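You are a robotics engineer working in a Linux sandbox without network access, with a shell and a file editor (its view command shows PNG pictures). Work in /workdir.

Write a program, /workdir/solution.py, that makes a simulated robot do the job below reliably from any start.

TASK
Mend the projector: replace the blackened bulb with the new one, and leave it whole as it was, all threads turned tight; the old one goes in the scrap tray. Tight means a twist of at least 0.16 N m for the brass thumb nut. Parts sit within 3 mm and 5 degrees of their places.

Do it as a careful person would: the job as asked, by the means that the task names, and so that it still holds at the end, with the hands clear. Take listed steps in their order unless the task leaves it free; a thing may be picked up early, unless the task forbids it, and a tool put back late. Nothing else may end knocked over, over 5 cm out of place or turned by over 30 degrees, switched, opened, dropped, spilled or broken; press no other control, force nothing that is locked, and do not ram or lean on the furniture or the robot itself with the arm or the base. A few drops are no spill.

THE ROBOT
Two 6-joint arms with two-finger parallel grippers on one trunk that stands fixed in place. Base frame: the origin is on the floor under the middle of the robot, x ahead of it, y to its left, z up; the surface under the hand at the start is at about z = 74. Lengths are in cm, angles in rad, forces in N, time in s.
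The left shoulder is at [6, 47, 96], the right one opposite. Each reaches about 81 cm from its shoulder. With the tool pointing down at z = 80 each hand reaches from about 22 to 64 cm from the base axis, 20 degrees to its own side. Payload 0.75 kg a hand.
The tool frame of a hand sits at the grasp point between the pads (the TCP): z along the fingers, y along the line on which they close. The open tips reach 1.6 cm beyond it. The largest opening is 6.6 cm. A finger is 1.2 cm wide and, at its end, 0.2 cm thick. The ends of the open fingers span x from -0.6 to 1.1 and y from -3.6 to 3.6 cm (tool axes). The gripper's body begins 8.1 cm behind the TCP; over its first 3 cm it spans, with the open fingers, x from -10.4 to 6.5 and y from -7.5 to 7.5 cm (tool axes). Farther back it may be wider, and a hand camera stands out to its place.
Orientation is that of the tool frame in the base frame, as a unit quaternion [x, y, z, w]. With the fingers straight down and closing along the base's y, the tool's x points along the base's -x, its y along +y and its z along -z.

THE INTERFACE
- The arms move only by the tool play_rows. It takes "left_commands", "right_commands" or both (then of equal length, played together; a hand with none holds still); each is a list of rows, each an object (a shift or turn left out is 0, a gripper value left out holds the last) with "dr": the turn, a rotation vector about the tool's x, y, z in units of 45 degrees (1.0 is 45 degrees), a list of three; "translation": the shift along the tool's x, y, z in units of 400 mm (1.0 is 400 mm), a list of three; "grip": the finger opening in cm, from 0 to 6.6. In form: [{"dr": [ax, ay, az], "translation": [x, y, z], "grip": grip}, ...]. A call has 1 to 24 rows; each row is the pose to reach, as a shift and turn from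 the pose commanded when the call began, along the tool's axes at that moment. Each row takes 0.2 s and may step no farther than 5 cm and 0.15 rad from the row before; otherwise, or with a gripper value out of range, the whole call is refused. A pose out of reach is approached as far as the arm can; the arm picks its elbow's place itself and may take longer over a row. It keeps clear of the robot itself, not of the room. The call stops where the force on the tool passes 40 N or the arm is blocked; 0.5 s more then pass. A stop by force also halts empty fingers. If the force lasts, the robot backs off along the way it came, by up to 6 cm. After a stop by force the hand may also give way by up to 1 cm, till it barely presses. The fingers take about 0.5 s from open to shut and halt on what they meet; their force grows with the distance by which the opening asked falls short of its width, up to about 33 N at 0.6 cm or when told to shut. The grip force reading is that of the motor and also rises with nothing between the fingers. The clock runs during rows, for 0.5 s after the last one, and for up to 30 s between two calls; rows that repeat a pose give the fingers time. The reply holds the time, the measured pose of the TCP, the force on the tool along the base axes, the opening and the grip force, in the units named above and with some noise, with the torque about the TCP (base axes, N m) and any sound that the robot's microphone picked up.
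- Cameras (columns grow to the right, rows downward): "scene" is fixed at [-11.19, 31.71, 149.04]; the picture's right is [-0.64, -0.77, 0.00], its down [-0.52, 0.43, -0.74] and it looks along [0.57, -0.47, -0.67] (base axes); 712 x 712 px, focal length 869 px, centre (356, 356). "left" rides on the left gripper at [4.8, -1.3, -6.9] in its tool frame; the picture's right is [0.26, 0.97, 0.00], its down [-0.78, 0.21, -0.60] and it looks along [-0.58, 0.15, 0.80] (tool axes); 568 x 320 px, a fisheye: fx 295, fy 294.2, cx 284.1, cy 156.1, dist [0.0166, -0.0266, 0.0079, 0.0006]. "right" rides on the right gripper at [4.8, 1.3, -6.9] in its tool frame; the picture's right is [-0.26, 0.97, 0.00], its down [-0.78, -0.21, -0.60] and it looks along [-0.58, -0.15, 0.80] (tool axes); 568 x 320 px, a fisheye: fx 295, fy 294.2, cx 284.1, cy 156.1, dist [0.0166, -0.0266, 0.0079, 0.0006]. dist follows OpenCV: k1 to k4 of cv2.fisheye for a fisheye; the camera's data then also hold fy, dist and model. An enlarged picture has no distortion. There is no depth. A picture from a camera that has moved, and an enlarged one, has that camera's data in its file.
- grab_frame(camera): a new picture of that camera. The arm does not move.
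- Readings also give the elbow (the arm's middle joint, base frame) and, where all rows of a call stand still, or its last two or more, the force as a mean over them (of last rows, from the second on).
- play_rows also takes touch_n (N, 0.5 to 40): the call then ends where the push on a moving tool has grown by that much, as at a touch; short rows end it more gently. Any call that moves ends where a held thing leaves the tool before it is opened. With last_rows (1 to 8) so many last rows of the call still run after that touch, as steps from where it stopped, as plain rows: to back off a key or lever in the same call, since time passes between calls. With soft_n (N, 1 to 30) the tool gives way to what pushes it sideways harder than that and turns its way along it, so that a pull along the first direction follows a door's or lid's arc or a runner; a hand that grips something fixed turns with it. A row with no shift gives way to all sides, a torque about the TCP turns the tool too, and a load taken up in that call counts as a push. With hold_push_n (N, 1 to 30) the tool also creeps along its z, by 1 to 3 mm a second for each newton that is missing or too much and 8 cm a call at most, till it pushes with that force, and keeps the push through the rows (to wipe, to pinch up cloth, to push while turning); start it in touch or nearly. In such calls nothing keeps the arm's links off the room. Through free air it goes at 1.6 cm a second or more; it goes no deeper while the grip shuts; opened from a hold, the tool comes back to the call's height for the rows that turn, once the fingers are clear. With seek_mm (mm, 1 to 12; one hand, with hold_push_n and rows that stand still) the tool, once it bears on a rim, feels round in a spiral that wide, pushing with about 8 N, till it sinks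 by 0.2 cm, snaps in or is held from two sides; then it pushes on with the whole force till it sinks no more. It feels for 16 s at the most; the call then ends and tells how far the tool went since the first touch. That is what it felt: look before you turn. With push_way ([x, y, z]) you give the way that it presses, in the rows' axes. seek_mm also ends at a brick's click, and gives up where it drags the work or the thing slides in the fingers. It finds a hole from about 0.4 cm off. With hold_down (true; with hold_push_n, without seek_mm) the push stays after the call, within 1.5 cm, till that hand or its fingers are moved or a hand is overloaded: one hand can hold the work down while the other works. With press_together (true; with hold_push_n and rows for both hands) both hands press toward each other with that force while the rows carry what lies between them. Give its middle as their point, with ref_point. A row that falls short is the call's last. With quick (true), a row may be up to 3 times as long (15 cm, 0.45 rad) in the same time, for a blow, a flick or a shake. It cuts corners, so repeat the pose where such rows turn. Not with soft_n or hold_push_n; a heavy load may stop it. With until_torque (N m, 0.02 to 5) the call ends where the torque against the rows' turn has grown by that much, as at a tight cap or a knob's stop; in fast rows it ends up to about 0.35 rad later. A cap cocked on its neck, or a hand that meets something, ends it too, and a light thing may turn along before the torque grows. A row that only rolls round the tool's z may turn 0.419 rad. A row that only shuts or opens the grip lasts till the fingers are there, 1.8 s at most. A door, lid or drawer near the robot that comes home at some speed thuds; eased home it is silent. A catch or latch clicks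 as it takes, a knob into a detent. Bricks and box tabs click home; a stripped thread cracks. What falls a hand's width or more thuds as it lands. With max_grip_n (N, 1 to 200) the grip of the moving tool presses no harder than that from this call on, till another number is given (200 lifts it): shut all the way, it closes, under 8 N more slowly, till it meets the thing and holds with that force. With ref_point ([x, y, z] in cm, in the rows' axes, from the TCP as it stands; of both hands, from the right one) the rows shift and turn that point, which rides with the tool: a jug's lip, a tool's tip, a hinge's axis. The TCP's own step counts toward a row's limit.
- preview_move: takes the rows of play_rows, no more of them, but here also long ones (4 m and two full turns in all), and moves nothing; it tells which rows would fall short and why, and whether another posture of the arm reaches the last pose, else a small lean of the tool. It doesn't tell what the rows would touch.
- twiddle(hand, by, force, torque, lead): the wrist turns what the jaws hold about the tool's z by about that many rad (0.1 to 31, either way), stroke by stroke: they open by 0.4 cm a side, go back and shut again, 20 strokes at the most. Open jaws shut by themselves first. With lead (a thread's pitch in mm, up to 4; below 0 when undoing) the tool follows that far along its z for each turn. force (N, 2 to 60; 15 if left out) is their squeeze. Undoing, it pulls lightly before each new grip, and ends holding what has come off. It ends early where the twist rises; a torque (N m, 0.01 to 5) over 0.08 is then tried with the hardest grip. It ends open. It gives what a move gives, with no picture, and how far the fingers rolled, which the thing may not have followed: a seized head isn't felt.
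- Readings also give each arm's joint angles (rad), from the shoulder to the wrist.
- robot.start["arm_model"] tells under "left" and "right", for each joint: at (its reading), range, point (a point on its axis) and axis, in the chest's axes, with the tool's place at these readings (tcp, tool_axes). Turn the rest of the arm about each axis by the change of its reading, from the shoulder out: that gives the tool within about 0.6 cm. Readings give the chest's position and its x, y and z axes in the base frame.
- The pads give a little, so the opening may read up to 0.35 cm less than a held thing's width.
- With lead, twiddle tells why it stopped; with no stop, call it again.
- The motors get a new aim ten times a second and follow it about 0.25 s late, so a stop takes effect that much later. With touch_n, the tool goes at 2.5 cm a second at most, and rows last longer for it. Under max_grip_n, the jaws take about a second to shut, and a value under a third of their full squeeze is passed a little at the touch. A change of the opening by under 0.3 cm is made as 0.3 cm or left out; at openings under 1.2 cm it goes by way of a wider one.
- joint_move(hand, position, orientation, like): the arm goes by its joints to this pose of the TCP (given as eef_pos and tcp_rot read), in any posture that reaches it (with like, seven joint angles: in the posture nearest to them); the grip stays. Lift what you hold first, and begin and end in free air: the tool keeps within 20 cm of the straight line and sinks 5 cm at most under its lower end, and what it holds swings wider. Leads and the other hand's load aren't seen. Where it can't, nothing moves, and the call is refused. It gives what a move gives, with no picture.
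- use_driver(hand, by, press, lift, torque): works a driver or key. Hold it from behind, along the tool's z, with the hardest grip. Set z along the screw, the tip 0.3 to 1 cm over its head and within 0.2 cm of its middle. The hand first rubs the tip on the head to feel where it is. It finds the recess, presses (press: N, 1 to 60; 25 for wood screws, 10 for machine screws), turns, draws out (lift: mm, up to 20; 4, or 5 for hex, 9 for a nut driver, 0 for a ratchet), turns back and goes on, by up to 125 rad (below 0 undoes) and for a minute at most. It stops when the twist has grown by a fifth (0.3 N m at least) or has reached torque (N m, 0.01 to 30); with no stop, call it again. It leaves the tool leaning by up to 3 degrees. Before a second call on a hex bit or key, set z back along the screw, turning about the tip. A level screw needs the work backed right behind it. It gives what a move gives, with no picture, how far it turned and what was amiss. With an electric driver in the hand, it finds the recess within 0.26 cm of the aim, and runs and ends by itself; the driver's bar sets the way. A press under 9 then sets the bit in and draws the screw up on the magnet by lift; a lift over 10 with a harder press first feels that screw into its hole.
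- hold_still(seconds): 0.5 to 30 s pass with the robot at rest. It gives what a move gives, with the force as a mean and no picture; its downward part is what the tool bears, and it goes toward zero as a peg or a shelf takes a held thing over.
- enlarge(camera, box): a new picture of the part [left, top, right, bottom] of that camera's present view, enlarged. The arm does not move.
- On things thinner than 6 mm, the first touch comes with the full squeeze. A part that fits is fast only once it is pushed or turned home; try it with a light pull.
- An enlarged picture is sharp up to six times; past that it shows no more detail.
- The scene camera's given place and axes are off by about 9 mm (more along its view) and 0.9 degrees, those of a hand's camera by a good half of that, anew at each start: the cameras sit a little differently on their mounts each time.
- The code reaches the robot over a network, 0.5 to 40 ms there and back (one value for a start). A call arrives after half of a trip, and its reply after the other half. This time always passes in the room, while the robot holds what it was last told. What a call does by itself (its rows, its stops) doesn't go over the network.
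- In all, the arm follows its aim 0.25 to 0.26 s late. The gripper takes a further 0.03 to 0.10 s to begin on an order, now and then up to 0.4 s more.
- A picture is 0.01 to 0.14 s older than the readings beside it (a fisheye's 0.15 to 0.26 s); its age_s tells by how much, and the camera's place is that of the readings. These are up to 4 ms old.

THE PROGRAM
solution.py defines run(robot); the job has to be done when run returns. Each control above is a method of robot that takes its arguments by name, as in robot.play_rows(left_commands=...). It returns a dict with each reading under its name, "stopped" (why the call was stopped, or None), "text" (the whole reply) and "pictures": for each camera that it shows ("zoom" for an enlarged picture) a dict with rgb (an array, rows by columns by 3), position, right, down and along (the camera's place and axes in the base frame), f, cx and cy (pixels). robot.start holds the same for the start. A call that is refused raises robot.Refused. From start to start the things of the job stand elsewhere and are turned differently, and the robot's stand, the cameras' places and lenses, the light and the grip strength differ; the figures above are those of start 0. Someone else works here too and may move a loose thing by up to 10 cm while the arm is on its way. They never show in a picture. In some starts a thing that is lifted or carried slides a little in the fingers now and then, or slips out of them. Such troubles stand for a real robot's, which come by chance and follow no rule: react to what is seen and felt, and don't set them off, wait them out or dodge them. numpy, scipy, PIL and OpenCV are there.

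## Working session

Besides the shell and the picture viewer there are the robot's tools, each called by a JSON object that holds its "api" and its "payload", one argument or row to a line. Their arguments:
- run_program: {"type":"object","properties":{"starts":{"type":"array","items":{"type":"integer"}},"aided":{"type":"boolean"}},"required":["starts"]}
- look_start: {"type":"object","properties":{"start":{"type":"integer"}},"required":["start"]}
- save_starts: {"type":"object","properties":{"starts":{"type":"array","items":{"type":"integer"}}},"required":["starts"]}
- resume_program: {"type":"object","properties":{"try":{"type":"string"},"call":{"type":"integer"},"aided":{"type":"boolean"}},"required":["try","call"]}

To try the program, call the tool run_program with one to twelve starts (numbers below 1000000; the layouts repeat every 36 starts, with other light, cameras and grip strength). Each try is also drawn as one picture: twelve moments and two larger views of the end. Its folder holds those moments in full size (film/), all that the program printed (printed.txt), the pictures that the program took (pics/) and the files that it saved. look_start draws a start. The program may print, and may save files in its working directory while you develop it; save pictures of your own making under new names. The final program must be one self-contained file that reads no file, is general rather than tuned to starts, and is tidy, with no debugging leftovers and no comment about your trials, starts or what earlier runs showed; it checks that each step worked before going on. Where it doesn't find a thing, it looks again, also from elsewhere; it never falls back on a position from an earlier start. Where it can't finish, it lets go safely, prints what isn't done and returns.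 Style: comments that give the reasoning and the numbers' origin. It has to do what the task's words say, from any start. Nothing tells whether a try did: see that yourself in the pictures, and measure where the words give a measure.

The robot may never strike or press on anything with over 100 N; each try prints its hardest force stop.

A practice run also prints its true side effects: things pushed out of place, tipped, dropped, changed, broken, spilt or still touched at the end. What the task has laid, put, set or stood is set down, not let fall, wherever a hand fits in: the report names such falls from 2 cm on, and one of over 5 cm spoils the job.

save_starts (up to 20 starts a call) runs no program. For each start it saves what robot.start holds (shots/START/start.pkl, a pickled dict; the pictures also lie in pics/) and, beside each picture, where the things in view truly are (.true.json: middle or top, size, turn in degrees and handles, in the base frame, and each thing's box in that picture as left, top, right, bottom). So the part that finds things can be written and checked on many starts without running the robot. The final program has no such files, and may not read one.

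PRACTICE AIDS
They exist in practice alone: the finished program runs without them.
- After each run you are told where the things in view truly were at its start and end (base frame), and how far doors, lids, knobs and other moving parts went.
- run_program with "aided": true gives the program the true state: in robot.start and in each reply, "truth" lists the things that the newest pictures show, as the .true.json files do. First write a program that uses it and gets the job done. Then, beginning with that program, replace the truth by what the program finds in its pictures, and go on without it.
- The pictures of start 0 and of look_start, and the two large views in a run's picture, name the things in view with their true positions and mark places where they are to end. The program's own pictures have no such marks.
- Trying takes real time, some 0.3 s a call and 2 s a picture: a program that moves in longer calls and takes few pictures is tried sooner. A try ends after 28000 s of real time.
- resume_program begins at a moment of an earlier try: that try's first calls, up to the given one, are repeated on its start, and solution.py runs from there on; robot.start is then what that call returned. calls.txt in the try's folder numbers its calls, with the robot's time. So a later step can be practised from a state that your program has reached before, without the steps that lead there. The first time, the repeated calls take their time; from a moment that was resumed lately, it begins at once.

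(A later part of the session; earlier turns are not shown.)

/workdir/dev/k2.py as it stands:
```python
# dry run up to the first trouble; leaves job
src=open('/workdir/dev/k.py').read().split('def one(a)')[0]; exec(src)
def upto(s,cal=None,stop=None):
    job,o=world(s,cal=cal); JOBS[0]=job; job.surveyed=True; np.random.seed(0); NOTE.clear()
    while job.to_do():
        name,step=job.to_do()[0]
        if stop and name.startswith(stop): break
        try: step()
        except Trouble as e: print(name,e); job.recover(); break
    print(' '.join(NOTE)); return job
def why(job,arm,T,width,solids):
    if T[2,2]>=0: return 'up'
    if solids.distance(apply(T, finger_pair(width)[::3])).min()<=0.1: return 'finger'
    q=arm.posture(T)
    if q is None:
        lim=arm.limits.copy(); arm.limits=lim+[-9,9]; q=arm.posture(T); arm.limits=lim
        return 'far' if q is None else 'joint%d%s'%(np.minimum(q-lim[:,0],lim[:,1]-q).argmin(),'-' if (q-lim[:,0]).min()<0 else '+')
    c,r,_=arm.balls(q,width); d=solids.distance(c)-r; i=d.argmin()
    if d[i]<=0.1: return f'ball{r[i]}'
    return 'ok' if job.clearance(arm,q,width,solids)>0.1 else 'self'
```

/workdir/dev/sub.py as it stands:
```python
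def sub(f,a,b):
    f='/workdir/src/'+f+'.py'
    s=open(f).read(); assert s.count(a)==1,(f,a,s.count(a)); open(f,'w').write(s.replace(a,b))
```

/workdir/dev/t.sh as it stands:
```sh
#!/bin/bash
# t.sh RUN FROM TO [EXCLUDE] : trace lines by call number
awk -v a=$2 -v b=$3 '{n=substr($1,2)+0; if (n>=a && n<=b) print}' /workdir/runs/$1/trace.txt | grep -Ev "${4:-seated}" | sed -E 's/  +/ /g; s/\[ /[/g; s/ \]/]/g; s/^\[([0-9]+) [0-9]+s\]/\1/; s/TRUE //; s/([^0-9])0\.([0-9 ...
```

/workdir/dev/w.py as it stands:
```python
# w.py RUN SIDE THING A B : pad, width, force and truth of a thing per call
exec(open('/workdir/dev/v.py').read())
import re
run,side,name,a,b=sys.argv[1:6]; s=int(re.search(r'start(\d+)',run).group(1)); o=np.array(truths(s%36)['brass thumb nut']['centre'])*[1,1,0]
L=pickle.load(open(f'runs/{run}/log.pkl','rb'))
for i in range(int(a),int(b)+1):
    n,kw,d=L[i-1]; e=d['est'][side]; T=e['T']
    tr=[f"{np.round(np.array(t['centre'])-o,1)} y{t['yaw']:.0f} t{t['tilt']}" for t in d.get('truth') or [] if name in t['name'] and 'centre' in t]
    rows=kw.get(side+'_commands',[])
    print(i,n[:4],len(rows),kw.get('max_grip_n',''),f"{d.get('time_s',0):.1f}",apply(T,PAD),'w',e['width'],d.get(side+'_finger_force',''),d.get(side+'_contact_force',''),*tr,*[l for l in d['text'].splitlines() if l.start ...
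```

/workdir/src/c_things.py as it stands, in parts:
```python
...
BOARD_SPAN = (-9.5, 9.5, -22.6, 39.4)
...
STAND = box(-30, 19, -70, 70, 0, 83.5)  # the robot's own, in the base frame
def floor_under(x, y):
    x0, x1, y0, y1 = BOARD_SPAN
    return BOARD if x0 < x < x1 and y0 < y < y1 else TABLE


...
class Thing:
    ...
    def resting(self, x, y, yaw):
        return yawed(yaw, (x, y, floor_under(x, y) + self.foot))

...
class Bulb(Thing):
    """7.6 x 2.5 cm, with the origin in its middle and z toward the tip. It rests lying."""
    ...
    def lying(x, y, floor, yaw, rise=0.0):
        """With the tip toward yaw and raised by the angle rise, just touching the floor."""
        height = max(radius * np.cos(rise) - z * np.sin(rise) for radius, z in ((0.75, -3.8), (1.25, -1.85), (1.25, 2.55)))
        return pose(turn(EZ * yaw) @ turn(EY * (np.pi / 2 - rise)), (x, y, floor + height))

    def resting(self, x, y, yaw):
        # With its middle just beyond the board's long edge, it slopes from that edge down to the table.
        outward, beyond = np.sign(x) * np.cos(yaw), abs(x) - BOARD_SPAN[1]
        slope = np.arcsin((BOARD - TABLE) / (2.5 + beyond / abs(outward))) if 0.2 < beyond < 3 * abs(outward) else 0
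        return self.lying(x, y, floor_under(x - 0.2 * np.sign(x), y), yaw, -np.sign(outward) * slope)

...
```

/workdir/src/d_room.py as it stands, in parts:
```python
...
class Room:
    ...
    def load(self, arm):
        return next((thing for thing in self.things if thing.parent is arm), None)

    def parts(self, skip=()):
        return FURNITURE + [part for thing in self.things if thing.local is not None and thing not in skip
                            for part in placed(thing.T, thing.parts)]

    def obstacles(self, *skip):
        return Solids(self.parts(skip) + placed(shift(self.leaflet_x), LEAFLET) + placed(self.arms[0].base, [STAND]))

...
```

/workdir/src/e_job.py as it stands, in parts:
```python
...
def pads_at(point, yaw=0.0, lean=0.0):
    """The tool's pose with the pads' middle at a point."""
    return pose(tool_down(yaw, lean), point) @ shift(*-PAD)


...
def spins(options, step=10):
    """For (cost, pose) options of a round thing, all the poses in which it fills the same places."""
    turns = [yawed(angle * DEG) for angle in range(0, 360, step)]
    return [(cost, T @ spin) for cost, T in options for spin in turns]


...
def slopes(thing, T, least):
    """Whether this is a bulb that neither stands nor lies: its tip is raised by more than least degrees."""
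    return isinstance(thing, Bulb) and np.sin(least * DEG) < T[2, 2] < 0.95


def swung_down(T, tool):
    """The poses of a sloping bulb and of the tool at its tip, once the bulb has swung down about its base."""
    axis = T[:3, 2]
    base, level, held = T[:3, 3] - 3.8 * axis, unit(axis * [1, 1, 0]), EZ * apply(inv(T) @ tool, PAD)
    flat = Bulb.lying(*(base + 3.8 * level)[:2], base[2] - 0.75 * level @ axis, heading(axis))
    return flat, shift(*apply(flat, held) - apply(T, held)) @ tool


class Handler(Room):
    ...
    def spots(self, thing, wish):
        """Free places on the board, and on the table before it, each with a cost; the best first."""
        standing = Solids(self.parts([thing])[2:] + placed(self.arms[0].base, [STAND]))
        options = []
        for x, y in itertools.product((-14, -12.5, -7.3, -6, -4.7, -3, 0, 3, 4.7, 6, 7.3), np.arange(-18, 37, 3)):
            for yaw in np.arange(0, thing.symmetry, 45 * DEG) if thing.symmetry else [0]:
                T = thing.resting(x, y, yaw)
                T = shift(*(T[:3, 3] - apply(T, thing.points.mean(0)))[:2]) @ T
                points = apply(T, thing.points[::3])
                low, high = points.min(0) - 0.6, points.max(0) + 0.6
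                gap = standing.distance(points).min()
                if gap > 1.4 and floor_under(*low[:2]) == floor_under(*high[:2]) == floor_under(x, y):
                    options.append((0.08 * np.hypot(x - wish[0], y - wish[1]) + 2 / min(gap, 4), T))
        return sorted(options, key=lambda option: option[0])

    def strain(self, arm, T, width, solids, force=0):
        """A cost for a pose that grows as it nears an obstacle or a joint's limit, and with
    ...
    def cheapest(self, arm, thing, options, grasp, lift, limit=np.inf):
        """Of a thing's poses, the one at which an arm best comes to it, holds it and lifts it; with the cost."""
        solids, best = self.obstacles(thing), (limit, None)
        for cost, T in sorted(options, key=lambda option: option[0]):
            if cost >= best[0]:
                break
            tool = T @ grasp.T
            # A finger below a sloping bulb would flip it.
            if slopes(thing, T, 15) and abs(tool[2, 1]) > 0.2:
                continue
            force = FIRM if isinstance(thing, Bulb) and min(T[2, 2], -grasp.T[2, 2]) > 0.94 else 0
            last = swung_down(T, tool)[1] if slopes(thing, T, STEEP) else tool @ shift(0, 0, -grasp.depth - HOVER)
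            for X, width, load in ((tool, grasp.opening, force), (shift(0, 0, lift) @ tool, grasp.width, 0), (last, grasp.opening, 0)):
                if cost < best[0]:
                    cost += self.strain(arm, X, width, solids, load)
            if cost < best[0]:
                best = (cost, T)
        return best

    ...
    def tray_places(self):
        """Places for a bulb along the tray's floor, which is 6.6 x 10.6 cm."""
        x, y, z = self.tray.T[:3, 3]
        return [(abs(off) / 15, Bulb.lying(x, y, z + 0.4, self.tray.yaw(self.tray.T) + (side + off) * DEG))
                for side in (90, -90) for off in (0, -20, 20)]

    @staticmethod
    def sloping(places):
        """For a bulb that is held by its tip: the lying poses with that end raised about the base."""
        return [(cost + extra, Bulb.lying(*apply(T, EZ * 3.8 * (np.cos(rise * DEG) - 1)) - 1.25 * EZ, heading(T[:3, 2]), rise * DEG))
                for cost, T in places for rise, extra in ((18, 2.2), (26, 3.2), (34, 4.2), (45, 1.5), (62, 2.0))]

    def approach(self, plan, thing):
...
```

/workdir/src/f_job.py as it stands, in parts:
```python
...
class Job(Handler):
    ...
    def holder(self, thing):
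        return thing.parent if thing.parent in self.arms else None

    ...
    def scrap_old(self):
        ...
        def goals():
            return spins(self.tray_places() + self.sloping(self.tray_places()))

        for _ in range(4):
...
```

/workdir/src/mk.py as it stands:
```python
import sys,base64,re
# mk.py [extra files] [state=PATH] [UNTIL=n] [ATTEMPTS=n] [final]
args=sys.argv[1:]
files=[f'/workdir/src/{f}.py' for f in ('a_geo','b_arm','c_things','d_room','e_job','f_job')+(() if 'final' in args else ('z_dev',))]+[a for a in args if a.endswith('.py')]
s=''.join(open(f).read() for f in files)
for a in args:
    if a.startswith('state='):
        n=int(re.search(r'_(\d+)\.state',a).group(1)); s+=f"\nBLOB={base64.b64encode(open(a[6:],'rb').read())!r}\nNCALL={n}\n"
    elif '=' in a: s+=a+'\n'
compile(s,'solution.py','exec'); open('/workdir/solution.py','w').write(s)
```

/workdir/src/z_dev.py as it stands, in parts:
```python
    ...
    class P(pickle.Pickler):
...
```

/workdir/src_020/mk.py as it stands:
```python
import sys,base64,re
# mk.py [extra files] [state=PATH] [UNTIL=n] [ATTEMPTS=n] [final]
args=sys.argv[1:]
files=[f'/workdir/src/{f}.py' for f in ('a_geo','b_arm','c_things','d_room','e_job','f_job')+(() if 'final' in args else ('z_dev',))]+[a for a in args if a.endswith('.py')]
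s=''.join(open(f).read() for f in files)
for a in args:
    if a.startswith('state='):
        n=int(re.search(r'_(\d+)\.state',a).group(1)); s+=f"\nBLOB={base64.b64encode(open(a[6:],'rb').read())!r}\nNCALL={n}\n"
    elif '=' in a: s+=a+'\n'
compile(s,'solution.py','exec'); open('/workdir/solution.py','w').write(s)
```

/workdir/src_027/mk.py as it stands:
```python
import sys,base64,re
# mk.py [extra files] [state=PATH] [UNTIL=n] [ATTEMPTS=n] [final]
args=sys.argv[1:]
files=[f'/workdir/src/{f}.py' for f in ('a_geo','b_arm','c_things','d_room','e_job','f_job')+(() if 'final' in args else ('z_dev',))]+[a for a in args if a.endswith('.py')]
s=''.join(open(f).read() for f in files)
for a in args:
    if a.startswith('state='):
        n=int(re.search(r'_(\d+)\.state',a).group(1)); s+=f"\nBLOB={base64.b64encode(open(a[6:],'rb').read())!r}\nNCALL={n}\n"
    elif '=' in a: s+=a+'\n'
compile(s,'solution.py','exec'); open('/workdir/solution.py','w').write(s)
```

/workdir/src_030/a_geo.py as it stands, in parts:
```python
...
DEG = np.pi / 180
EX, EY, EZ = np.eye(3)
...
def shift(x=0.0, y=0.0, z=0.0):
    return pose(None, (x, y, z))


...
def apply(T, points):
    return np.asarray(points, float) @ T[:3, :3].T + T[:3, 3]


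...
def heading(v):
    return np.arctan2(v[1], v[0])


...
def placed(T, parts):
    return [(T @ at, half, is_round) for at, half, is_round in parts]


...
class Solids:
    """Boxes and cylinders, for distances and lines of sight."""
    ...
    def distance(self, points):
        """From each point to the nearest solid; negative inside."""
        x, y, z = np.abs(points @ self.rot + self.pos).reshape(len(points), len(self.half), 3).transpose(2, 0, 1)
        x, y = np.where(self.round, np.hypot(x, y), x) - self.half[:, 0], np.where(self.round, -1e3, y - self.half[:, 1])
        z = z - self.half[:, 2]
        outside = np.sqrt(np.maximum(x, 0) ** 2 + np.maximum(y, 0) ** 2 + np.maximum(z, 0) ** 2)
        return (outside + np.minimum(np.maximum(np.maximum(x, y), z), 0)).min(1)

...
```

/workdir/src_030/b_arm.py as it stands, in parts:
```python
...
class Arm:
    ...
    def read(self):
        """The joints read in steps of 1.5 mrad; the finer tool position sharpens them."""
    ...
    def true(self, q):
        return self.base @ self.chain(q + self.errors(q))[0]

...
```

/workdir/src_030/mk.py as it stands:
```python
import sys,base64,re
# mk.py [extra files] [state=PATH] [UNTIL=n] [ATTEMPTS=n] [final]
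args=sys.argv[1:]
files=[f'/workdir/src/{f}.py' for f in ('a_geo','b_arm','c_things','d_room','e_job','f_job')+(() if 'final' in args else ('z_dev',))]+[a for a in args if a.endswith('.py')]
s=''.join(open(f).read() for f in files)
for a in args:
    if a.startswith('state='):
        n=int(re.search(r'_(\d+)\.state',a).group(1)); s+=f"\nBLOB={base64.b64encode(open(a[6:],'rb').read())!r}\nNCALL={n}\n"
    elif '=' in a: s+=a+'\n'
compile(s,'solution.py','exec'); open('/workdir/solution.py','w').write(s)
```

{"api": "run_program", "payload": {
  "starts": [180,183,185,186,188,190,193,198,199,206,210,215],
  "aided": true
}}

```text
start 180: the program ran to its end; ended at 1310 s after 695 calls; force stops 0; side effects: none; picture: runs/035_start180/film.png
truly, at the start (base frame, cm): louvred cover middle [36.7, 7.9, 84.3], turned -90.0 degrees; new bulb middle [32.1, -2.3, 76.3], turned -43.0 degrees; brass thumb nut middle [36.7, 5.1, 89.9], turned -90.0 degrees; scrap tray top [36.7, -12.8, 75.4], turned -90.0 degrees; scrap tray middle [36.7, -12.8, 76.1], turned -90.0 degrees; projector middle [36.7, 14.9, 82.6], turned -90.0 degrees; short lap board middle [36.7, 13.5, 75.4], turned -90.0 degrees; projector leaflet middle [69.8, 3.4, 87.3], turned -78.0 degrees
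truly, at the end (base frame, cm): louvred cover middle [36.5, 7.8, 84.3], turned -91.0 degrees; brass thumb nut middle [36.4, 5.0, 89.9], turned -127.0 degrees; blackened bulb middle [38.0, -13.0, 76.7], turned 69.0 degrees; scrap tray top [36.8, -12.8, 75.4], turned -90.0 degrees; projector middle [36.6, 14.8, 82.6], turned -91.0 degrees
The projector is mended.

start 183: the program ran to its end; ended at 1332 s after 678 calls; force stops 0; side effects: none; picture: runs/035_start183/film.png
truly, at the start (base frame, cm): louvred cover middle [41.7, 17.9, 84.3], turned -90.0 degrees; new bulb middle [47.6, 5.0, 76.3], turned 10.0 degrees; brass thumb nut middle [41.7, 15.1, 89.9], turned -90.0 degrees; scrap tray top [41.7, -2.8, 75.4], turned -90.0 degrees; scrap tray middle [41.7, -2.8, 76.1], turned -90.0 degrees; projector middle [41.7, 24.9, 82.6], turned -90.0 degrees; short lap board middle [41.7, 23.5, 75.4], turned -90.0 degrees
truly, at the end (base frame, cm): louvred cover middle [41.5, 17.8, 84.3], turned -91.0 degrees; brass thumb nut middle [41.5, 15.1, 89.9], turned -80.0 degrees; blackened bulb middle [42.3, -2.8, 76.7], turned 72.0 degrees; scrap tray top [41.8, -2.8, 75.4], turned -90.0 degrees; projector middle [41.6, 24.8, 82.6], turned -91.0 degrees; short lap board middle [41.8, 23.5, 75.4], turned -90.0 degrees
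The projector is mended.

start 185: the program ran to its end; ended at 1287 s after 686 calls; force stops 0; side effects: none; picture: runs/035_start185/film.png
truly, at the start (base frame, cm): louvred cover middle [41.7, 7.9, 84.3], turned -90.0 degrees; new bulb middle [48.9, -3.3, 76.3], turned 117.0 degrees; brass thumb nut middle [41.7, 5.1, 89.9], turned -90.0 degrees; scrap tray top [32.7, -8.5, 75.4], turned -117.0 degrees; projector middle [41.7, 14.9, 82.6], turned -90.0 degrees; short lap board middle [41.7, 13.5, 75.4], turned -90.0 degrees; scrap tray middle [32.7, -8.5, 76.1], turned -117.0 degrees; projector leaflet middle [69.1, 7.4, 87.3], turned -100.0 degrees
truly, at the end (base frame, cm): louvred cover middle [41.5, 7.8, 84.3], turned -91.0 degrees; brass thumb nut middle [41.4, 5.0, 89.9], turned -152.0 degrees; blackened bulb middle [33.3, -7.7, 76.7], turned 71.0 degrees; scrap tray top [32.7, -8.3, 75.4], turned -118.0 degrees; projector middle [41.6, 14.8, 82.6], turned -91.0 degrees
The projector is mended.

start 186: the program ran to its end; ended at 1350 s after 723 calls; force stops 0; side effects: none; picture: runs/035_start186/film.png
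truly, at the start (base frame, cm): louvred cover middle [41.7, -2.1, 84.3], turned -90.0 degrees; new bulb middle [36.7, -13.1, 76.2], turned -38.0 degrees; brass thumb nut middle [41.7, -4.9, 89.9], turned -90.0 degrees; scrap tray top [41.7, -22.8, 75.4], turned -90.0 degrees; projector middle [41.7, 4.9, 82.6], turned -90.0 degrees; scrap tray middle [41.7, -22.8, 76.1], turned -90.0 degrees; short lap board middle [41.7, 3.5, 75.4], turned -90.0 degrees; projector leaflet middle [68.8, -8.4, 87.3], turned -98.0 degrees
truly, at the end (base frame, cm): louvred cover middle [41.7, -2.2, 84.3], turned -91.0 degrees; brass thumb nut middle [41.7, -5.0, 89.9], turned -59.0 degrees; blackened bulb middle [42.1, -22.6, 76.7], turned -90.0 degrees; scrap tray top [41.9, -22.8, 75.4], turned -90.0 degrees; scrap tray middle [41.9, -22.8, 76.1], turned -90.0 degrees
The projector is mended.

start 188: the program ran to its end; ended at 1779 s after 992 calls; force stops 0; side effects: none; picture: runs/035_start188/film.png
truly, at the start (base frame, cm): louvred cover middle [36.7, 2.9, 84.3], turned -90.0 degrees; new bulb middle [31.4, -11.1, 76.3], turned -22.0 degrees; brass thumb nut middle [36.7, 0.1, 89.9], turned -90.0 degrees; scrap tray top [41.9, -17.6, 75.4], turned -78.0 degrees; projector middle [36.7, 9.9, 82.6], turned -90.0 degrees; short lap board middle [36.7, 8.5, 75.4], turned -90.0 degrees; scrap tray middle [41.9, -17.6, 76.1], turned -78.0 degrees; projector leaflet middle [64.9, 2.3, 87.3], turned -102.0 degrees
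truly, at the end (base frame, cm): louvred cover middle [36.5, 2.8, 84.3], turned -91.0 degrees; brass thumb nut middle [36.5, 0.1, 89.9], turned 110.0 degrees; blackened bulb middle [42.0, -17.1, 76.7], turned -78.0 degrees; scrap tray top [42.0, -17.6, 75.4], turned -78.0 degrees
Could not put the cover back: the cover does not go into its seat
The projector is mended.

start 190: the program ran to its end; ended at 1455 s after 773 calls; force stops 0; side effects: none; picture: runs/035_start190/film.png
truly, at the start (base frame, cm): louvred cover middle [41.7, 2.9, 84.3], turned -90.0 degrees; new bulb middle [38.9, -5.5, 76.3], turned 108.0 degrees; brass thumb nut middle [41.7, 0.1, 89.9], turned -90.0 degrees; scrap tray top [34.0, -14.7, 75.4], turned -117.0 degrees; projector middle [41.7, 9.9, 82.6], turned -90.0 degrees; scrap tray middle [34.0, -14.7, 76.1], turned -117.0 degrees; short lap board middle [41.7, 8.5, 75.4], turned -90.0 degrees; projector leaflet middle [71.2, 3.5, 87.3], turned -99.0 degrees
truly, at the end (base frame, cm): louvred cover middle [40.8, 2.7, 84.3], turned -93.0 degrees; brass thumb nut middle [40.6, 0.0, 89.9], turned -131.0 degrees; blackened bulb middle [34.8, -14.3, 76.7], turned 64.0 degrees; scrap tray top [34.1, -14.7, 75.4], turned -118.0 degrees
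Could not unscrew the nut: the fingers shut to 0.0 cm on the nut
Could not stand the new bulb in the socket: the projector is not where it was
The projector is mended.

start 193: the program ran to its end; ended at 1368 s after 742 calls; force stops 0; side effects: none; picture: runs/035_start193/film.png
truly, at the start (base frame, cm): louvred cover middle [41.7, 2.9, 84.3], turned -90.0 degrees; new bulb middle [34.0, -7.2, 76.2], turned 60.0 degrees; brass thumb nut middle [41.7, 0.1, 89.9], turned -90.0 degrees; scrap tray top [50.2, -14.7, 75.4], turned -58.0 degrees; projector middle [41.7, 9.9, 82.6], turned -90.0 degrees; scrap tray middle [50.2, -14.7, 76.1], turned -58.0 degrees; short lap board middle [41.7, 8.5, 75.4], turned -90.0 degrees
truly, at the end (base frame, cm): louvred cover middle [41.5, 2.9, 84.3], turned -91.0 degrees; brass thumb nut middle [41.4, 0.2, 89.9], turned -100.0 degrees; blackened bulb middle [51.2, -14.1, 76.7], turned -58.0 degrees; scrap tray top [50.0, -14.8, 75.4], turned -57.0 degrees
Could not put the nut on the stud: the nut is not where it was
The projector is mended.

start 198: the program ran to its end; ended at 1407 s after 760 calls; force stops 0; side effects: none; picture: runs/035_start198/film.png
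truly, at the start (base frame, cm): louvred cover middle [51.7, 12.9, 84.3], turned -90.0 degrees; new bulb middle [50.8, 4.3, 76.2], turned -91.0 degrees; brass thumb nut middle [51.7, 10.1, 89.9], turned -90.0 degrees; scrap tray top [54.2, -9.1, 75.4], turned 33.0 degrees; projector middle [51.7, 19.9, 82.6], turned -90.0 degrees; short lap board middle [51.7, 18.5, 75.4], turned -90.0 degrees; scrap tray middle [54.2, -9.1, 76.1], turned 33.0 degrees
truly, at the end (base frame, cm): louvred cover middle [51.1, 12.6, 84.3], turned -92.0 degrees; brass thumb nut middle [51.0, 9.9, 89.9], turned -2.0 degrees; blackened bulb middle [53.9, -9.2, 76.7], turned -147.0 degrees; scrap tray top [54.3, -9.2, 75.4], turned 33.0 degrees
The projector is mended.

start 199: the program ran to its end; ended at 1436 s after 791 calls; force stops 0; side effects: none; picture: runs/035_start199/film.png
truly, at the start (base frame, cm): louvred cover middle [51.7, 12.9, 84.3], turned -90.0 degrees; new bulb middle [61.1, 10.3, 76.2], turned 70.0 degrees; brass thumb nut middle [51.7, 10.1, 89.9], turned -90.0 degrees; scrap tray top [51.7, -7.8, 75.4], turned -90.0 degrees; projector middle [51.7, 19.9, 82.6], turned -90.0 degrees; scrap tray middle [51.7, -7.8, 76.1], turned -90.0 degrees; short lap board middle [51.7, 18.5, 75.4], turned -90.0 degrees
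truly, at the end (base frame, cm): louvred cover middle [51.4, 12.7, 84.3], turned -91.0 degrees; brass thumb nut middle [51.3, 9.9, 89.9], turned -11.0 degrees; blackened bulb middle [53.2, -8.1, 76.7], turned -114.0 degrees; scrap tray top [51.8, -8.4, 75.4], turned -90.0 degrees
Could not set the cover aside: stopped in row 9 (left hand): the held thing left the tool
The projector is mended.

start 206: the program ran to its end; ended at 1340 s after 513 calls; force stops 0; side effects: blown bulb broken; picture: runs/035_start206/film.png
truly, at the start (base frame, cm): louvred cover middle [36.7, 2.9, 84.3], turned -90.0 degrees; new bulb middle [41.8, -4.7, 76.2], turned 77.0 degrees; brass thumb nut middle [36.7, 0.1, 89.9], turned -90.0 degrees; scrap tray top [36.7, -17.8, 75.4], turned -90.0 degrees; projector middle [36.7, 9.9, 82.6], turned -90.0 degrees; short lap board middle [36.7, 8.5, 75.4], turned -90.0 degrees; scrap tray middle [36.7, -17.8, 76.1], turned -90.0 degrees; projector leaflet middle [63.2, -5.1, 87.3], turned -81.0 degrees
truly, at the end (base frame, cm): green heat glass middle [30.9, 30.1, 79.3], turned -59.0 degrees; louvred cover middle [41.6, 33.2, 79.9], turned 90.0 degrees; new bulb middle [41.8, -4.7, 76.3], turned 77.0 degrees; brass thumb nut middle [49.4, 3.2, 75.3], turned -24.0 degrees; scrap tray top [36.7, -17.8, 75.4], turned -90.0 degrees; scrap tray middle [36.7, -17.8, 76.1], turned -90.0 degrees
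Could not set the nut aside: stopped in row 15 (left hand): the held thing left the tool
Could not lay the old bulb in the tray: the old bulb is nowhere to be seen
Could not find the old bulb: the old bulb is nowhere to be seen
Could not find the old bulb: the old bulb is nowhere to be seen
Could not find the old bulb: the old bulb is nowhere to be seen
Could not find the old bulb: the old bulb is nowhere to be seen
Could not find the old bulb: the old bulb is nowhere to be seen
Not done: find the old bulb; lay the old bulb in the tray; stand the new bulb in the socket; press the new bulb home; put the heat glass back; put the cover back; put the nut on the stud; turn the nut tight.

start 210: the program ran to its end; ended at 1189 s after 640 calls; force stops 0; side effects: none; picture: runs/035_start210/film.png
truly, at the start (base frame, cm): louvred cover middle [41.7, 17.9, 84.3], turned -90.0 degrees; new bulb middle [34.1, 6.8, 76.2], turned 102.0 degrees; brass thumb nut middle [41.7, 15.1, 89.9], turned -90.0 degrees; scrap tray top [50.0, 1.5, 75.4], turned 117.0 degrees; projector middle [41.7, 24.9, 82.6], turned -90.0 degrees; scrap tray middle [50.0, 1.5, 76.1], turned 117.0 degrees; short lap board middle [41.7, 23.5, 75.4], turned -90.0 degrees; projector leaflet middle [67.2, 34.0, 87.3], turned -100.0 degrees
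truly, at the end (base frame, cm): louvred cover middle [41.6, 17.8, 84.3], turned -91.0 degrees; brass thumb nut middle [41.6, 15.0, 89.9], turned -76.0 degrees; blackened bulb middle [51.3, 2.3, 76.7], turned 96.0 degrees; scrap tray top [50.0, 1.7, 75.4], turned 117.0 degrees; projector middle [41.7, 24.8, 82.6], turned -91.0 degrees; short lap board middle [41.8, 23.5, 75.4], turned -90.0 degrees
The projector is mended.

start 215: the program ran to its end; ended at 1330 s after 722 calls; force stops 0; side effects: none; picture: runs/035_start215/film.png
truly, at the start (base frame, cm): louvred cover middle [41.7, 17.9, 84.3], turned -90.0 degrees; new bulb middle [45.8, 5.0, 76.2], turned -174.0 degrees; brass thumb nut middle [41.7, 15.1, 89.9], turned -90.0 degrees; scrap tray top [41.7, -2.8, 75.4], turned -90.0 degrees; scrap tray middle [41.7, -2.8, 76.1], turned -90.0 degrees; projector middle [41.7, 24.9, 82.6], turned -90.0 degrees; short lap board middle [41.7, 23.5, 75.4], turned -90.0 degrees
truly, at the end (base frame, cm): louvred cover middle [41.7, 17.8, 84.3], turned -90.0 degrees; brass thumb nut middle [41.6, 15.1, 89.9], turned -111.0 degrees; blackened bulb middle [41.9, -3.2, 76.7], turned -91.0 degrees; scrap tray top [41.7, -2.6, 75.4], turned -91.0 degrees; projector middle [41.7, 24.9, 82.6], turned -90.0 degrees; short lap board middle [41.8, 23.5, 75.4], turned -90.0 degrees
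Could not set the heat glass aside: stopped in row 8 (left hand): the held thing left the tool
The projector is mended.
```

```bash
cd /workdir && for r in 206 188; do n=$(grep "===== 7" runs/035_start$r/trace.txt | head -1 | sed -E 's/\[([0-9]+).*/\1/'); W=140 bash dev/t.sh 035_start$r $n $((n+22)) 'seated' | head -7; python3 dev/w.py 035_start$r left black $((n+4)) $((n+21)) | cut -c1-120; done
```

```text
259 ===== 7 lay the old bulb in the tray
261 travel right [-9.89 -47.59 105.72] q [-.07 -.48 2.04 .09 1.56 -.05] err [-0. .51 -.24] .1s
265 travel left [-10.76 37.75 80.57] q [-.09 .63 2.13 .58 1.45 -2.84] err [.47 -.12 -.08] 3.8s
271 advance left [-10.76 37.75 75.57] short 2.66 F [-1. 1.2 7.5] err [.06 -.06 2.66]
273 heard: crash
275 match old bulb NO 0 0 .00 [497.5 994. -6002.1] y116 t149 err [-509.92 -958.06 6077.35]
275 set down [-12.49 36.01 76.34] rot [-60.54 25.08 -40.13] rise 26
263 play 19  541.2 [ 0.52 29.27 93.2 ] w 2.38 26.2 [5.5, -1.4, -0.6] [ 0.3 29.2 91.8] y-124 t20
264 play 19  545.5 [-11.21  36.7   82.74] w 2.38 25.3 [0.1, -0.9, 2.4] [-12.   36.   81.9] y-133 t58
265 play 5  547.0 [-11.12  36.8   79.46] w 2.38 25.7 [-2.7, -0.1, 2.6] [-11.9  36.2  78.6] y-132 t58
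266 play 6  548.7 [-11.45  36.85  78.44] w 2.38 25.5 [2.6, 0.9, 1.6] [-12.2  36.2  77.6] y-132 t58
267 play 3  549.8 [-11.47  36.87  78.08] w 2.38 25.6 [-2.5, -0.4, 2.5] [-12.2  36.2  77.2] y-132 t57
268 play 3  550.9 [-11.43  36.85  77.92] w 2.38 24.8 [-0.4, 0.1, 2.4] [-12.2  36.2  77. ] y-132 t58
269 play 6  552.6 [-11.49  36.88  77.58] w 2.38 25.8 [-1.9, -0.7, 2.3] [-12.3  36.2  76.7] y-131 t58
270 play 6  554.3 [-11.5   36.86  77.43] w 2.38 25.9 [-2.0, 0.7, 3.8] [-12.2  36.2  76.6] y-131 t58
271 play 6  556.0 [-11.53  36.84  77.22] w 2.35 25.3 [-1.0, 1.2, 7.5] [-12.3  36.2  76.4] y-132 t61
272 play 2  557.1 [-11.48  36.85  77.02] w 3.97 0.1 [-3.0, -0.2, 3.1] [-17.7  41.9  75.3] y138 t90
273 play 11  559.9 [-11.45  36.88  81.96] w 3.97 0.0 [3.3, 0.8, -4.2] [  497.5   994.  -6002.1] y116 t149 heard: crash
274 play 2  561.0 [-11.49  36.92  82.  ] w 6.55 0.1 [2.6, -0.2, -4.9] [  497.5   994.  -6002.1] y116 t149
275 grab 0  0.0 [-11.49  36.92  82.  ] w 6.55   [  497.5   994.  -6002.1] y116 t149
276 play 5  562.8 [-11.5   36.99  85.14] w 6.55 0.2 [3.7, 0.9, -3.4] [  497.5   994.  -6002.1] y116 t149
277 play 18  566.9 [-16.82  38.3   88.66] w 6.55 0.0 [4.6, -1.8, -0.9] [  497.5   994.  -6002.1] y116 t149
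278 play 17  570.8 [-17.3   39.1   90.66] w 6.55 0.1 [3.0, -1.2, 0.6] [  497.5   994.  -6002.1] y116 t149
279 grab 0  0.0 [-17.3   39.1   90.66] w 6.55   [  497.5   994.  -6002.1] y116 t149
280 play 18  577.3 [-16.22  31.8   90.57] w 6.55 0.0 [-1.6, 2.8, 0.0] [  497.5   994.  -6002.1] y116 t149
282 ===== 7 lay the old bulb in the tray
284 travel right [-10.28 -47.29 105.57] q [-.08 -.47 2.02 .11 1.6 .03] err [.15 .23 .03] .1s
287 travel left [-10.95 37.55 80.33] q [-.05 .52 2.23 .57 1.27 .25] err [.05 -.11 -.13] 2.9s
296 advance left [-10.95 37.55 75.33] short 1.90 F [-4.5 1.3 12.7] err [.04 -.07 1.9]
300 match old bulb OK 68 69 .94 [-13.1 36.6 75.2] y-42 t90 err [-.04 -.02 .1]
300 set down [-12.67 35.83 76.75] rot [26.82 64.75 121.78] rise 34
300 plan old bulb inf 3.0s None
286 play 15  587.8 [-11.9   36.4   91.94] w 2.34 26.2 [0.2, 1.0, 1.7] [-12.5  35.7  91.4] y68 t63
287 play 14  591.1 [-11.93  36.39  79.69] w 2.34 25.7 [-2.8, 0.0, 2.6] [-12.7  35.7  79.1] y68 t63
288 play 6  592.9 [-12.04  36.47  78.8 ] w 2.34 26.1 [-1.7, -0.4, 2.6] [-12.8  35.7  78.2] y69 t63
289 play 3  594.0 [-12.08  36.48  78.57] w 2.34 25.2 [-1.9, -0.1, 1.8] [-12.8  35.8  78. ] y69 t63
290 play 6  595.7 [-12.01  36.48  78.28] w 2.34 25.1 [-0.8, 1.8, 1.5] [-12.8  35.8  77.7] y68 t63
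291 play 6  597.5 [-12.06  36.47  77.99] w 2.34 25.9 [-2.9, -0.1, 1.4] [-12.8  35.8  77.4] y69 t63
292 play 6  599.2 [-12.05  36.49  77.71] w 2.34 25.5 [-3.6, 0.3, 2.8] [-12.8  35.8  77.1] y69 t63
293 play 6  601.0 [-12.06  36.46  77.41] w 2.34 25.9 [-2.5, 0.2, 2.9] [-12.8  35.7  76.8] y69 t63
294 play 6  602.7 [-12.01  36.48  77.09] w 2.34 25.6 [-2.7, 0.6, 3.5] [-12.8  35.8  76.5] y69 t63
295 play 3  603.8 [-12.04  36.39  76.84] w 2.34 26.1 [-0.4, 0.0, 2.7] [-12.8  35.7  76.3] y68 t63
296 play 6  605.6 [-11.96  36.44  76.73] w 2.34 25.3 [-4.5, 1.3, 12.7] [-12.7  35.7  76.2] y71 t65
297 play 2  606.5 [-11.94  36.44  76.69] w 4.06 0.0 [-3.7, -1.1, 12.4] [-13.1  36.6  75.2] y-42 t90
298 play 11  609.3 [-11.99  36.42  81.69] w 4.06 0.0 [2.5, 0.1, -3.9] [-13.1  36.6  75.2] y-42 t90
299 play 2  610.4 [-12.01  36.42  81.81] w 6.59 0.1 [3.5, 0.2, -4.6] [-13.1  36.6  75.2] y-42 t90
300 grab 0  0.0 [-12.01  36.42  81.81] w 6.59   [-13.1  36.6  75.2] y-42 t90
301 play 5  622.1 [-12.13  36.5   84.82] w 6.59 0.1 [3.4, 0.3, -3.7] [-13.1  36.6  75.2] y-42 t90
302 play 17  626.0 [-11.29  37.47  82.38] w 6.59 0.1 [3.3, -1.4, -2.3] [-13.1  36.6  75.2] y-42 t90
303 play 16  629.8 [-11.17  38.21  79.08] w 6.59 0.1 [-0.1, 0.9, 1.9] [-13.1  36.6  75.2] y-42 t90
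```

```bash
cd /workdir && cat > /tmp/d1.py <<'EOF'
exec(open('/workdir/dev/k2.py').read())
def one(s):
    job=upto(s,0,'lay'); b=job.old; arm=job.holder(b); out=[]; sol=job.obstacles(b)
    standing=Solids(job.parts([b])[2:]+placed(arm.base,[STAND]))
    for x,y,yaw in itertools.product(np.arange(-16,9,1.0),np.arange(-14,46,2),range(0,360,15)):
        T=b.resting(x,y,yaw*DEG); P=apply(T,b.points[::3]); m=1.3 if T[2,3]<76 else .6; lo,hi=P.min(0)-m,P.max(0)+m
        if standing.distance(P).min()<1.0 or len({floor_under(a,c) for a in (lo[0],hi[0]) for c in (lo[1],hi[1])})>1: continue
        for rise in (45,62,71):
            S=Bulb.lying(*apply(T, EZ * 3.8 * (np.cos(rise * DEG) - 1)) - 1.25 * EZ, yaw*DEG, rise * DEG)
            for flip in (0,np.pi):
                tool=S@pads_at((0,0,1.4),flip); c=0
                for X in (swung_down(S,tool)[1],tool,shift(0,0,2.5)@tool):
                    if c<np.inf: c+=job.strain(arm,X,3.4,sol)
                if c<np.inf: out.append((round(float(c),1),float(x),float(y),yaw,rise,round(flip)))
    best={}
    for o in sorted(out): best.setdefault((o[1]//2,o[2]//6),o)
    return list(best.values())[:14]
from multiprocessing import Pool
with Pool(2) as p:
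    for r in p.map(one,(8,26)): print(r)
EOF
OMP_NUM_THREADS=1 python3 /tmp/d1.py; python3 - <<'EOF'
import json
for s in (8,):
    for t in json.load(open(f'/workdir/shots/{s}/pics/000_scene.true.json'))['things']: print({k:v for k,v in t.items() if k in('name','centre','top','size','yaw')})
EOF
```

```text
nut:L >(-6,36) cov:L >(5,36) hea:L >(-6,30) old:L
nut:L >(-6,36) cov:L >(5,36) hea:L >(-6,30) old:L
[(1.0, -10.0, 44.0, 30, 45, 0), (1.1, -13.0, 44.0, 15, 62, 0), (1.1, -12.0, 44.0, 0, 45, 0), (1.1, -8.0, 44.0, 15, 62, 0), (1.1, -6.0, 44.0, 30, 62, 0), (1.1, -4.0, 44.0, 30, 62, 0), (1.1, -2.0, 44.0, 30, 71, 0), (1.2, 0.0, 44.0, 120, 45, 0), (1.2, 2.0, 44.0, 120, 45, 0), (1.2, 4.0, 44.0, 120, 45, 0), (1.2, 6.0, 44.0, 120, 45, 0), (1.2, 8.0, 44.0, 120, 45, 0), (1.8, -14.0, 38.0, 60, 45, 0), (1.9, -14.0, 32.0, 60, 45, 0)]
[(1.0, -10.0, 44.0, 30, 45, 0), (1.1, -13.0, 44.0, 15, 62, 0), (1.1, -12.0, 44.0, 0, 45, 0), (1.1, -8.0, 44.0, 15, 62, 0), (1.1, -6.0, 44.0, 30, 62, 0), (1.1, -4.0, 44.0, 30, 62, 0), (1.1, -2.0, 44.0, 30, 71, 0), (1.2, 0.0, 44.0, 120, 45, 0), (1.2, 2.0, 44.0, 120, 45, 0), (1.2, 4.0, 44.0, 120, 45, 0), (1.2, 6.0, 44.0, 120, 45, 0), (1.2, 8.0, 44.0, 120, 45, 0), (1.4, -7.0, -8.0, 75, 71, 3), (1.8, -14.0, 38.0, 60, 45, 0)]
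{'name': 'louvred cover', 'centre': [36.7, 2.9, 84.3], 'size': [9.6, 5.8, 9.8], 'yaw': -90.0}
{'name': 'new bulb', 'centre': [31.4, -11.1, 76.3], 'size': [2.5, 2.5, 7.6], 'yaw': -22.0}
{'name': 'brass thumb nut', 'centre': [36.7, 0.1, 89.9], 'size': [2.6, 2.6, 1.5], 'yaw': -90.0}
{'name': 'scrap tray', 'top': [41.9, -17.6, 75.4], 'size': [6.6, 10.6], 'yaw': -78.0}
{'name': 'projector', 'centre': [36.7, 9.9, 82.6], 'size': [25.8, 13.0, 15.2], 'yaw': -90.0}
{'name': 'scrap tray', 'centre': [41.9, -17.6, 76.1], 'size': [7.5, 11.5, 2.2], 'yaw': -78.0}
{'name': 'short lap board', 'centre': [36.7, 8.5, 75.4], 'size': [62.0, 19.0, 2.8], 'yaw': -90.0}
{'name': 'projector leaflet', 'centre': [64.9, 2.3, 87.3], 'size': [42.0, 19.3, 26.5], 'yaw': -102.0}
```

View /workdir/shots/8/pics/000_scene.png

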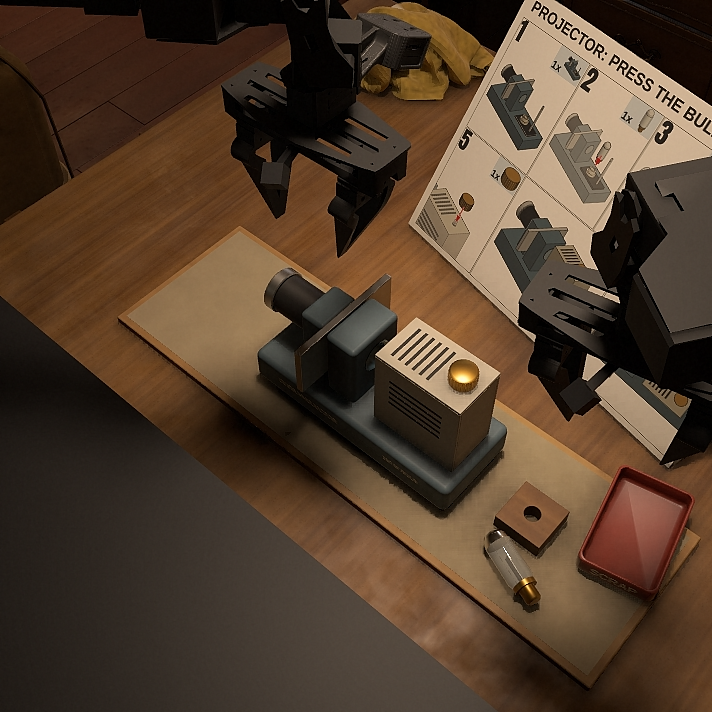

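```bash
cd /workdir && cat > /tmp/e13.py <<'EOF'
exec(open('dev/sub.py').read())
sub('e_job','''        """Free places on the board, and on the table before it, each with a cost; the best first."""''','''        """Free places on the board, on the table before it and, as a last resort, beyond its end; each with a cost."""''')
sub('e_job','''np.arange(-18, 37, 3)):''','''[*range(-18, 37, 3), 44]):''')
sub('e_job','''                points = apply(T, thing.points[::3])
                low, high = points.min(0) - 0.6, points.max(0) + 0.6
                gap = standing.distance(points).min()
                if gap > 1.4 and floor_under(*low[:2]) == floor_under(*high[:2]) == floor_under(x, y):
                    options.append((0.08 * np.hypot(x - wish[0], y - wish[1]) + 2 / min(gap, 4), T))
''','''                points = apply(T, thing.points)
                # A bulb that comes down on the board's edge gets a kick and rolls far.
                corners = itertools.product(*zip(points.min(0)[:2] - 0.9, points.max(0)[:2] + 0.9))
                gap = standing.distance(points).min()
                if gap > 1.3 and all(floor_under(*corner) == floor_under(x, y) for corner in corners):
                    options.append((0.08 * np.hypot(x - wish[0], y - wish[1]) + 2 / min(gap, 4) + 3 * (y > BOARD_SPAN[3]), T))
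''')
sub('e_job','''    def sloping(places):
        """For a bulb that is held by its tip: the lying poses with that end raised about the base."""
        return [(cost + extra, Bulb.lying(*apply(T, EZ * 3.8 * (np.cos(rise * DEG) - 1)) - 1.25 * EZ, heading(T[:3, 2]), rise * DEG))
                for cost, T in places for rise, extra in ((18, 2.2), (26, 3.2), (34, 4.2), (45, 1.5), (62, 2.0))]
''','''    def sloping(places, rises=(45, 58, 71), extra=0.0):
        """For a bulb that is held by its tip: the lying poses with that end raised about the base."""
        return [(cost + extra + 2 * rise, Bulb.lying(*apply(T, EZ * 3.8 * (np.cos(rise) - 1)) - 1.25 * EZ, heading(T[:3, 2]), rise))
                for cost, T in places for rise in np.array(rises) * DEG]
''')
sub('e_job','''< T[2, 2] < 0.95''','''< T[2, 2] < 0.96''')
sub('e_job','''min(T[2, 2], -grasp.T[2, 2]) > 0.94 else 0''','''T[2, 2] > 0.96 and tool[2, 2] < -0.9 else 0''')
sub('f_job','''            return spins(self.tray_places() + self.sloping(self.tray_places()))
''','''            # Only here, between walls, may it be let go of before it lies flat.
            places = self.tray_places()
            return spins(places + self.sloping(places) + self.sloping(places, (18, 26, 34), 2.5))
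''')
EOF
python3 /tmp/e13.py && python3 src/mk.py && (OMP_NUM_THREADS=1 timeout 570 python3 dev/k.py 1 > /tmp/k1_after.txt 2>&1; cat /tmp/k1_after.txt | sed -E 's/nut:L>\(-6,36\) cov:L>//; s/hea:L>\(-6,30\)//; s/hea:L cov:L nut:L//' | cut -c1-200)
```

```text
0/1 11s (5,36)  old:L ~34>(1,-18) new:R new:L 
1/1 13s (5,36)  old:L ~34>(1,-18) new:R new:L 
2/1 16s (5,36)  old:L ~34>(2,-17) new:R>(-7,-9) new:R new:L 
3/1 23s (5,30)  old:L ~58>(-0,-18) new:L>(-13,-6) new:L new:L 
4/1 19s (5,30)  old:L ~45>(-13,0) old:R>(-0,-18) new:R new:L 
5/1 25s (5,36)  old:L ~58>(-9,-14) new:R>(-13,0) new:L new:L 
6/1 18s nut:R>(-14,9) cov:L>(5,30)  old:L ~45>(-14,-6) old:R>(-0,-18) new:R new:L hea:L cov:L nut:R
7/1 13s (5,36)  old:L ~58>(-8,-15) new:R new:L 
8/1 42s (5,36)  old:L ~45>(-7,44) old:L>(-13,-6) old:R>(5,-18) new:R new:L 
9/1 13s (5,36)  old:L ~34>(1,-18) new:R new:L 
10/1 24s (5,30)  old:L ~45>(-8,-15) new:R>(-13,0) new:L new:L 
11/1 25s (5,36)  old:L ~58>(-9,-14) new:R>(-13,-3) new:L new:L 
12/1 30s (5,30)  old:L ~45>(-7,-16) new:R>(-14,-3) new:L new:L 
13/1 18s (5,30)  old:L ~45>(-13,-15) old:R>(8,-15) new:R new:L 
14/1 18s (5,30)  old:L ~58>(-14,-3) old:R>(-1,-18) new:R new:L 
15/1 21s (5,36)  old:L ~45>(-0,-18) new:L>(-7,-6) new:R new:L 
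16/1 13s (5,36)  old:L ~45>(-0,-18) new:R new:L 
17/1 28s (5,36)  old:L ~34>(1,-18) new:R>(-13,-3) new:L new:L 
18/1 33s (5,30)  old:L ~45>(-14,-9) old:R>(2,-19) new:R>(-14,-9) new:L new:L 
19/1 23s (5,30)  old:L ~34>(1,-18) new:L>(-14,-0) new:L new:L 
20/1 14s (5,30)  old:L ~58>(3,-19) new:L new:L 
21/1 26s (5,36)  old:L ~34>(1,-18) new:R>(-13,-6) new:R new:L 
22/1 13s (5,30)  old:L ~58>(6,-15) new:L new:L 
23/1 13s (5,36)  old:L ~58>(0,-18) new:R new:L 
24/1 27s (5,36)  old:L ~45>(-5,-18) new:R>(-13,-6) new:L new:L 
25/1 21s (5,30)  old:L ~34>(1,-18) new:R>(-13,-6) new:L new:L 
26/1 21s (5,36)  old:L ~71>(-7,-9) old:R>(-0,-18) new:R>(-7,-6) new:R new:L 
27/1 19s (5,30)  old:L ~45>(-13,-3) old:R>(2,-17) new:R new:L 
28/1 22s (5,30)  old:L ~58>(1,-20) new:L>(-7,-9) new:R new:L 
29/1 14s (5,36)  old:L ~45>(-0,-18) new:R new:L 
30/1 12s (5,30)  old:L ~58>(8,-14) new:L new:L 
31/1 21s (5,30)  old:L ~34>(7,-17) new:R>(-13,-9) new:L new:L 
32/1 24s (5,30)  old:L ~58>(-8,-15) new:L>(-13,-3) new:L new:L 
33/1 26s (5,36)  old:L ~58>(-9,-14) new:R>(-13,0) new:L new:L 
34/1 38s (5,36)  old:L ~45>(-13,-6) old:R>(4,-16) new:L>(-14,-3) new:L new:L 
35/1 21s (5,30)  old:L ~58>(-0,-18) new:L>(-14,-6) new:L new:L 
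```

```bash
cd /workdir && for r in 188 190 193 199 206; do echo == $r; grep -E "TROUBLE" runs/035_start$r/trace.txt | head -3| cut -c1-100; done; W=140 bash dev/t.sh 035_start190 130 185 'seated|NO' | tail -32
```

```text
== 188
[714 1272s] TROUBLE the cover does not go into its seat
== 190
[154 343s] TROUBLE the fingers shut to 0.0 cm on the nut
[357 712s] TROUBLE the projector is not where it was
== 193
[566 1017s] TROUBLE the nut is not where it was
== 199
[181 397s] TROUBLE stopped in row 9 (left hand): the held thing left the tool
== 206
[148 334s] TROUBLE stopped in row 15 (left hand): the held thing left the tool
[314 690s] TROUBLE the old bulb is nowhere to be seen
[353 819s] TROUBLE the old bulb is nowhere to be seen
132 pinch nut 2.54 pad in thing [.15 -.09 1.17]
134 spun left -2.852 lag -.000 twist -.017 F [1. -1.3 1.4] w 4.21 pad [-.11 -.04 .91] [-.3 0. 90.4] y95 t0 err [
135 match projector OK 119 138 .88 [-.1 9.8 82.6] y-91 t0 err [.07 -.05 .03]
139 pinch nut 2.54 pad in thing [.09 -.01 .82]
140 spun left -1.433 lag .007 twist -.101 F [-.5 .6 -.3] w 2.54 pad [.07 .12 .83] [-.3 0. 90.4] y177 t0 err 
141 spun left -.009 lag .005 twist -.046 F [6. -7.9 5.4] w 2.54 pad [-.01 .07 .8] [-.3 0. 90.4] y-101 t0 err
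142 spun left 1.419 lag .000 twist -.048 F [-4.2 3.5 -.6] w 2.54 pad [-.15 .01 .85] [-.3 0. 90.5] y-20 t0 err 
143 spun left 2.838 lag .010 twist -.103 F [1.3 -1.7 .5] w 2.54 pad [.02 -.08 .87] [-.3 0. 90.5] y62 t0 err [
146 spun left -2.850 lag -.003 twist -.058 F [-.5 .7 -.1] w 4.21 pad [-.02 .05 .85] [-.3 0. 90.5] y62 t0 err [
147 match projector OK 119 141 .87 [-.1 9.8 82.6] y-91 t0 err [.1 -.05 .03]
154 TROUBLE the fingers shut to .0 cm on the nut
158 ===== 1 find the nut
160 travel left [-4.49 5.56 106.55] q [.93 .52 .79 .01 1.69 -.01] err [-.16 .12 .49] .0s
162 match projector OK 182 187 .59 [-.1 9.8 82.6] y-91 t0 err [.03 .04 .05]
162 ===== 2 unscrew the nut
164 travel left [-.69 .4 95.35] q [.92 .83 .62 .03 1.55 -2.85] err [.14 -.28 .35] .1s
165 match projector OK 180 197 .91 [-.1 9.8 82.6] y-91 t0 err [.09 -.02 .09]
168 match projector OK 130 150 .92 [-.1 9.8 82.6] y-91 t0 err [.09 -.05 .02]
173 advance left [-.58 .22 91.81] short .02 F [-6.4 8.2 -.8] err [-.14 .06 .01]
174 match projector OK 113 139 .88 [-.1 9.8 82.6] y-91 t0 err [.08 -.03 .07]
178 pinch nut 2.54 pad in thing [-.02 -.02 .31]
179 spun left -1.429 lag .008 twist -.051 F [-.3 .8 3.6] w 2.57 pad [.04 .11 .24] [-.3 0. 90.5] y144 t0 err 
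180 spun left -.003 lag .000 twist -.066 F [-1.8 0. 1.1] w 2.5 pad [-.06 -.15 .13] [-.3 0. 90.5] y-129 t0 err
181 spun left 1.419 lag .004 twist -.045 F [1.4 -.7 .7] w 2.5 pad [.51 .09 .69] [.2 0. 91.1] y-47 t4 err 
182 spun left 1.517 lag .001 twist -.016 F [3.2 -2. 3.9] w 2.5 pad [-.21 .16 .42] [0. .2 90.9] y-41 t4 err 
```

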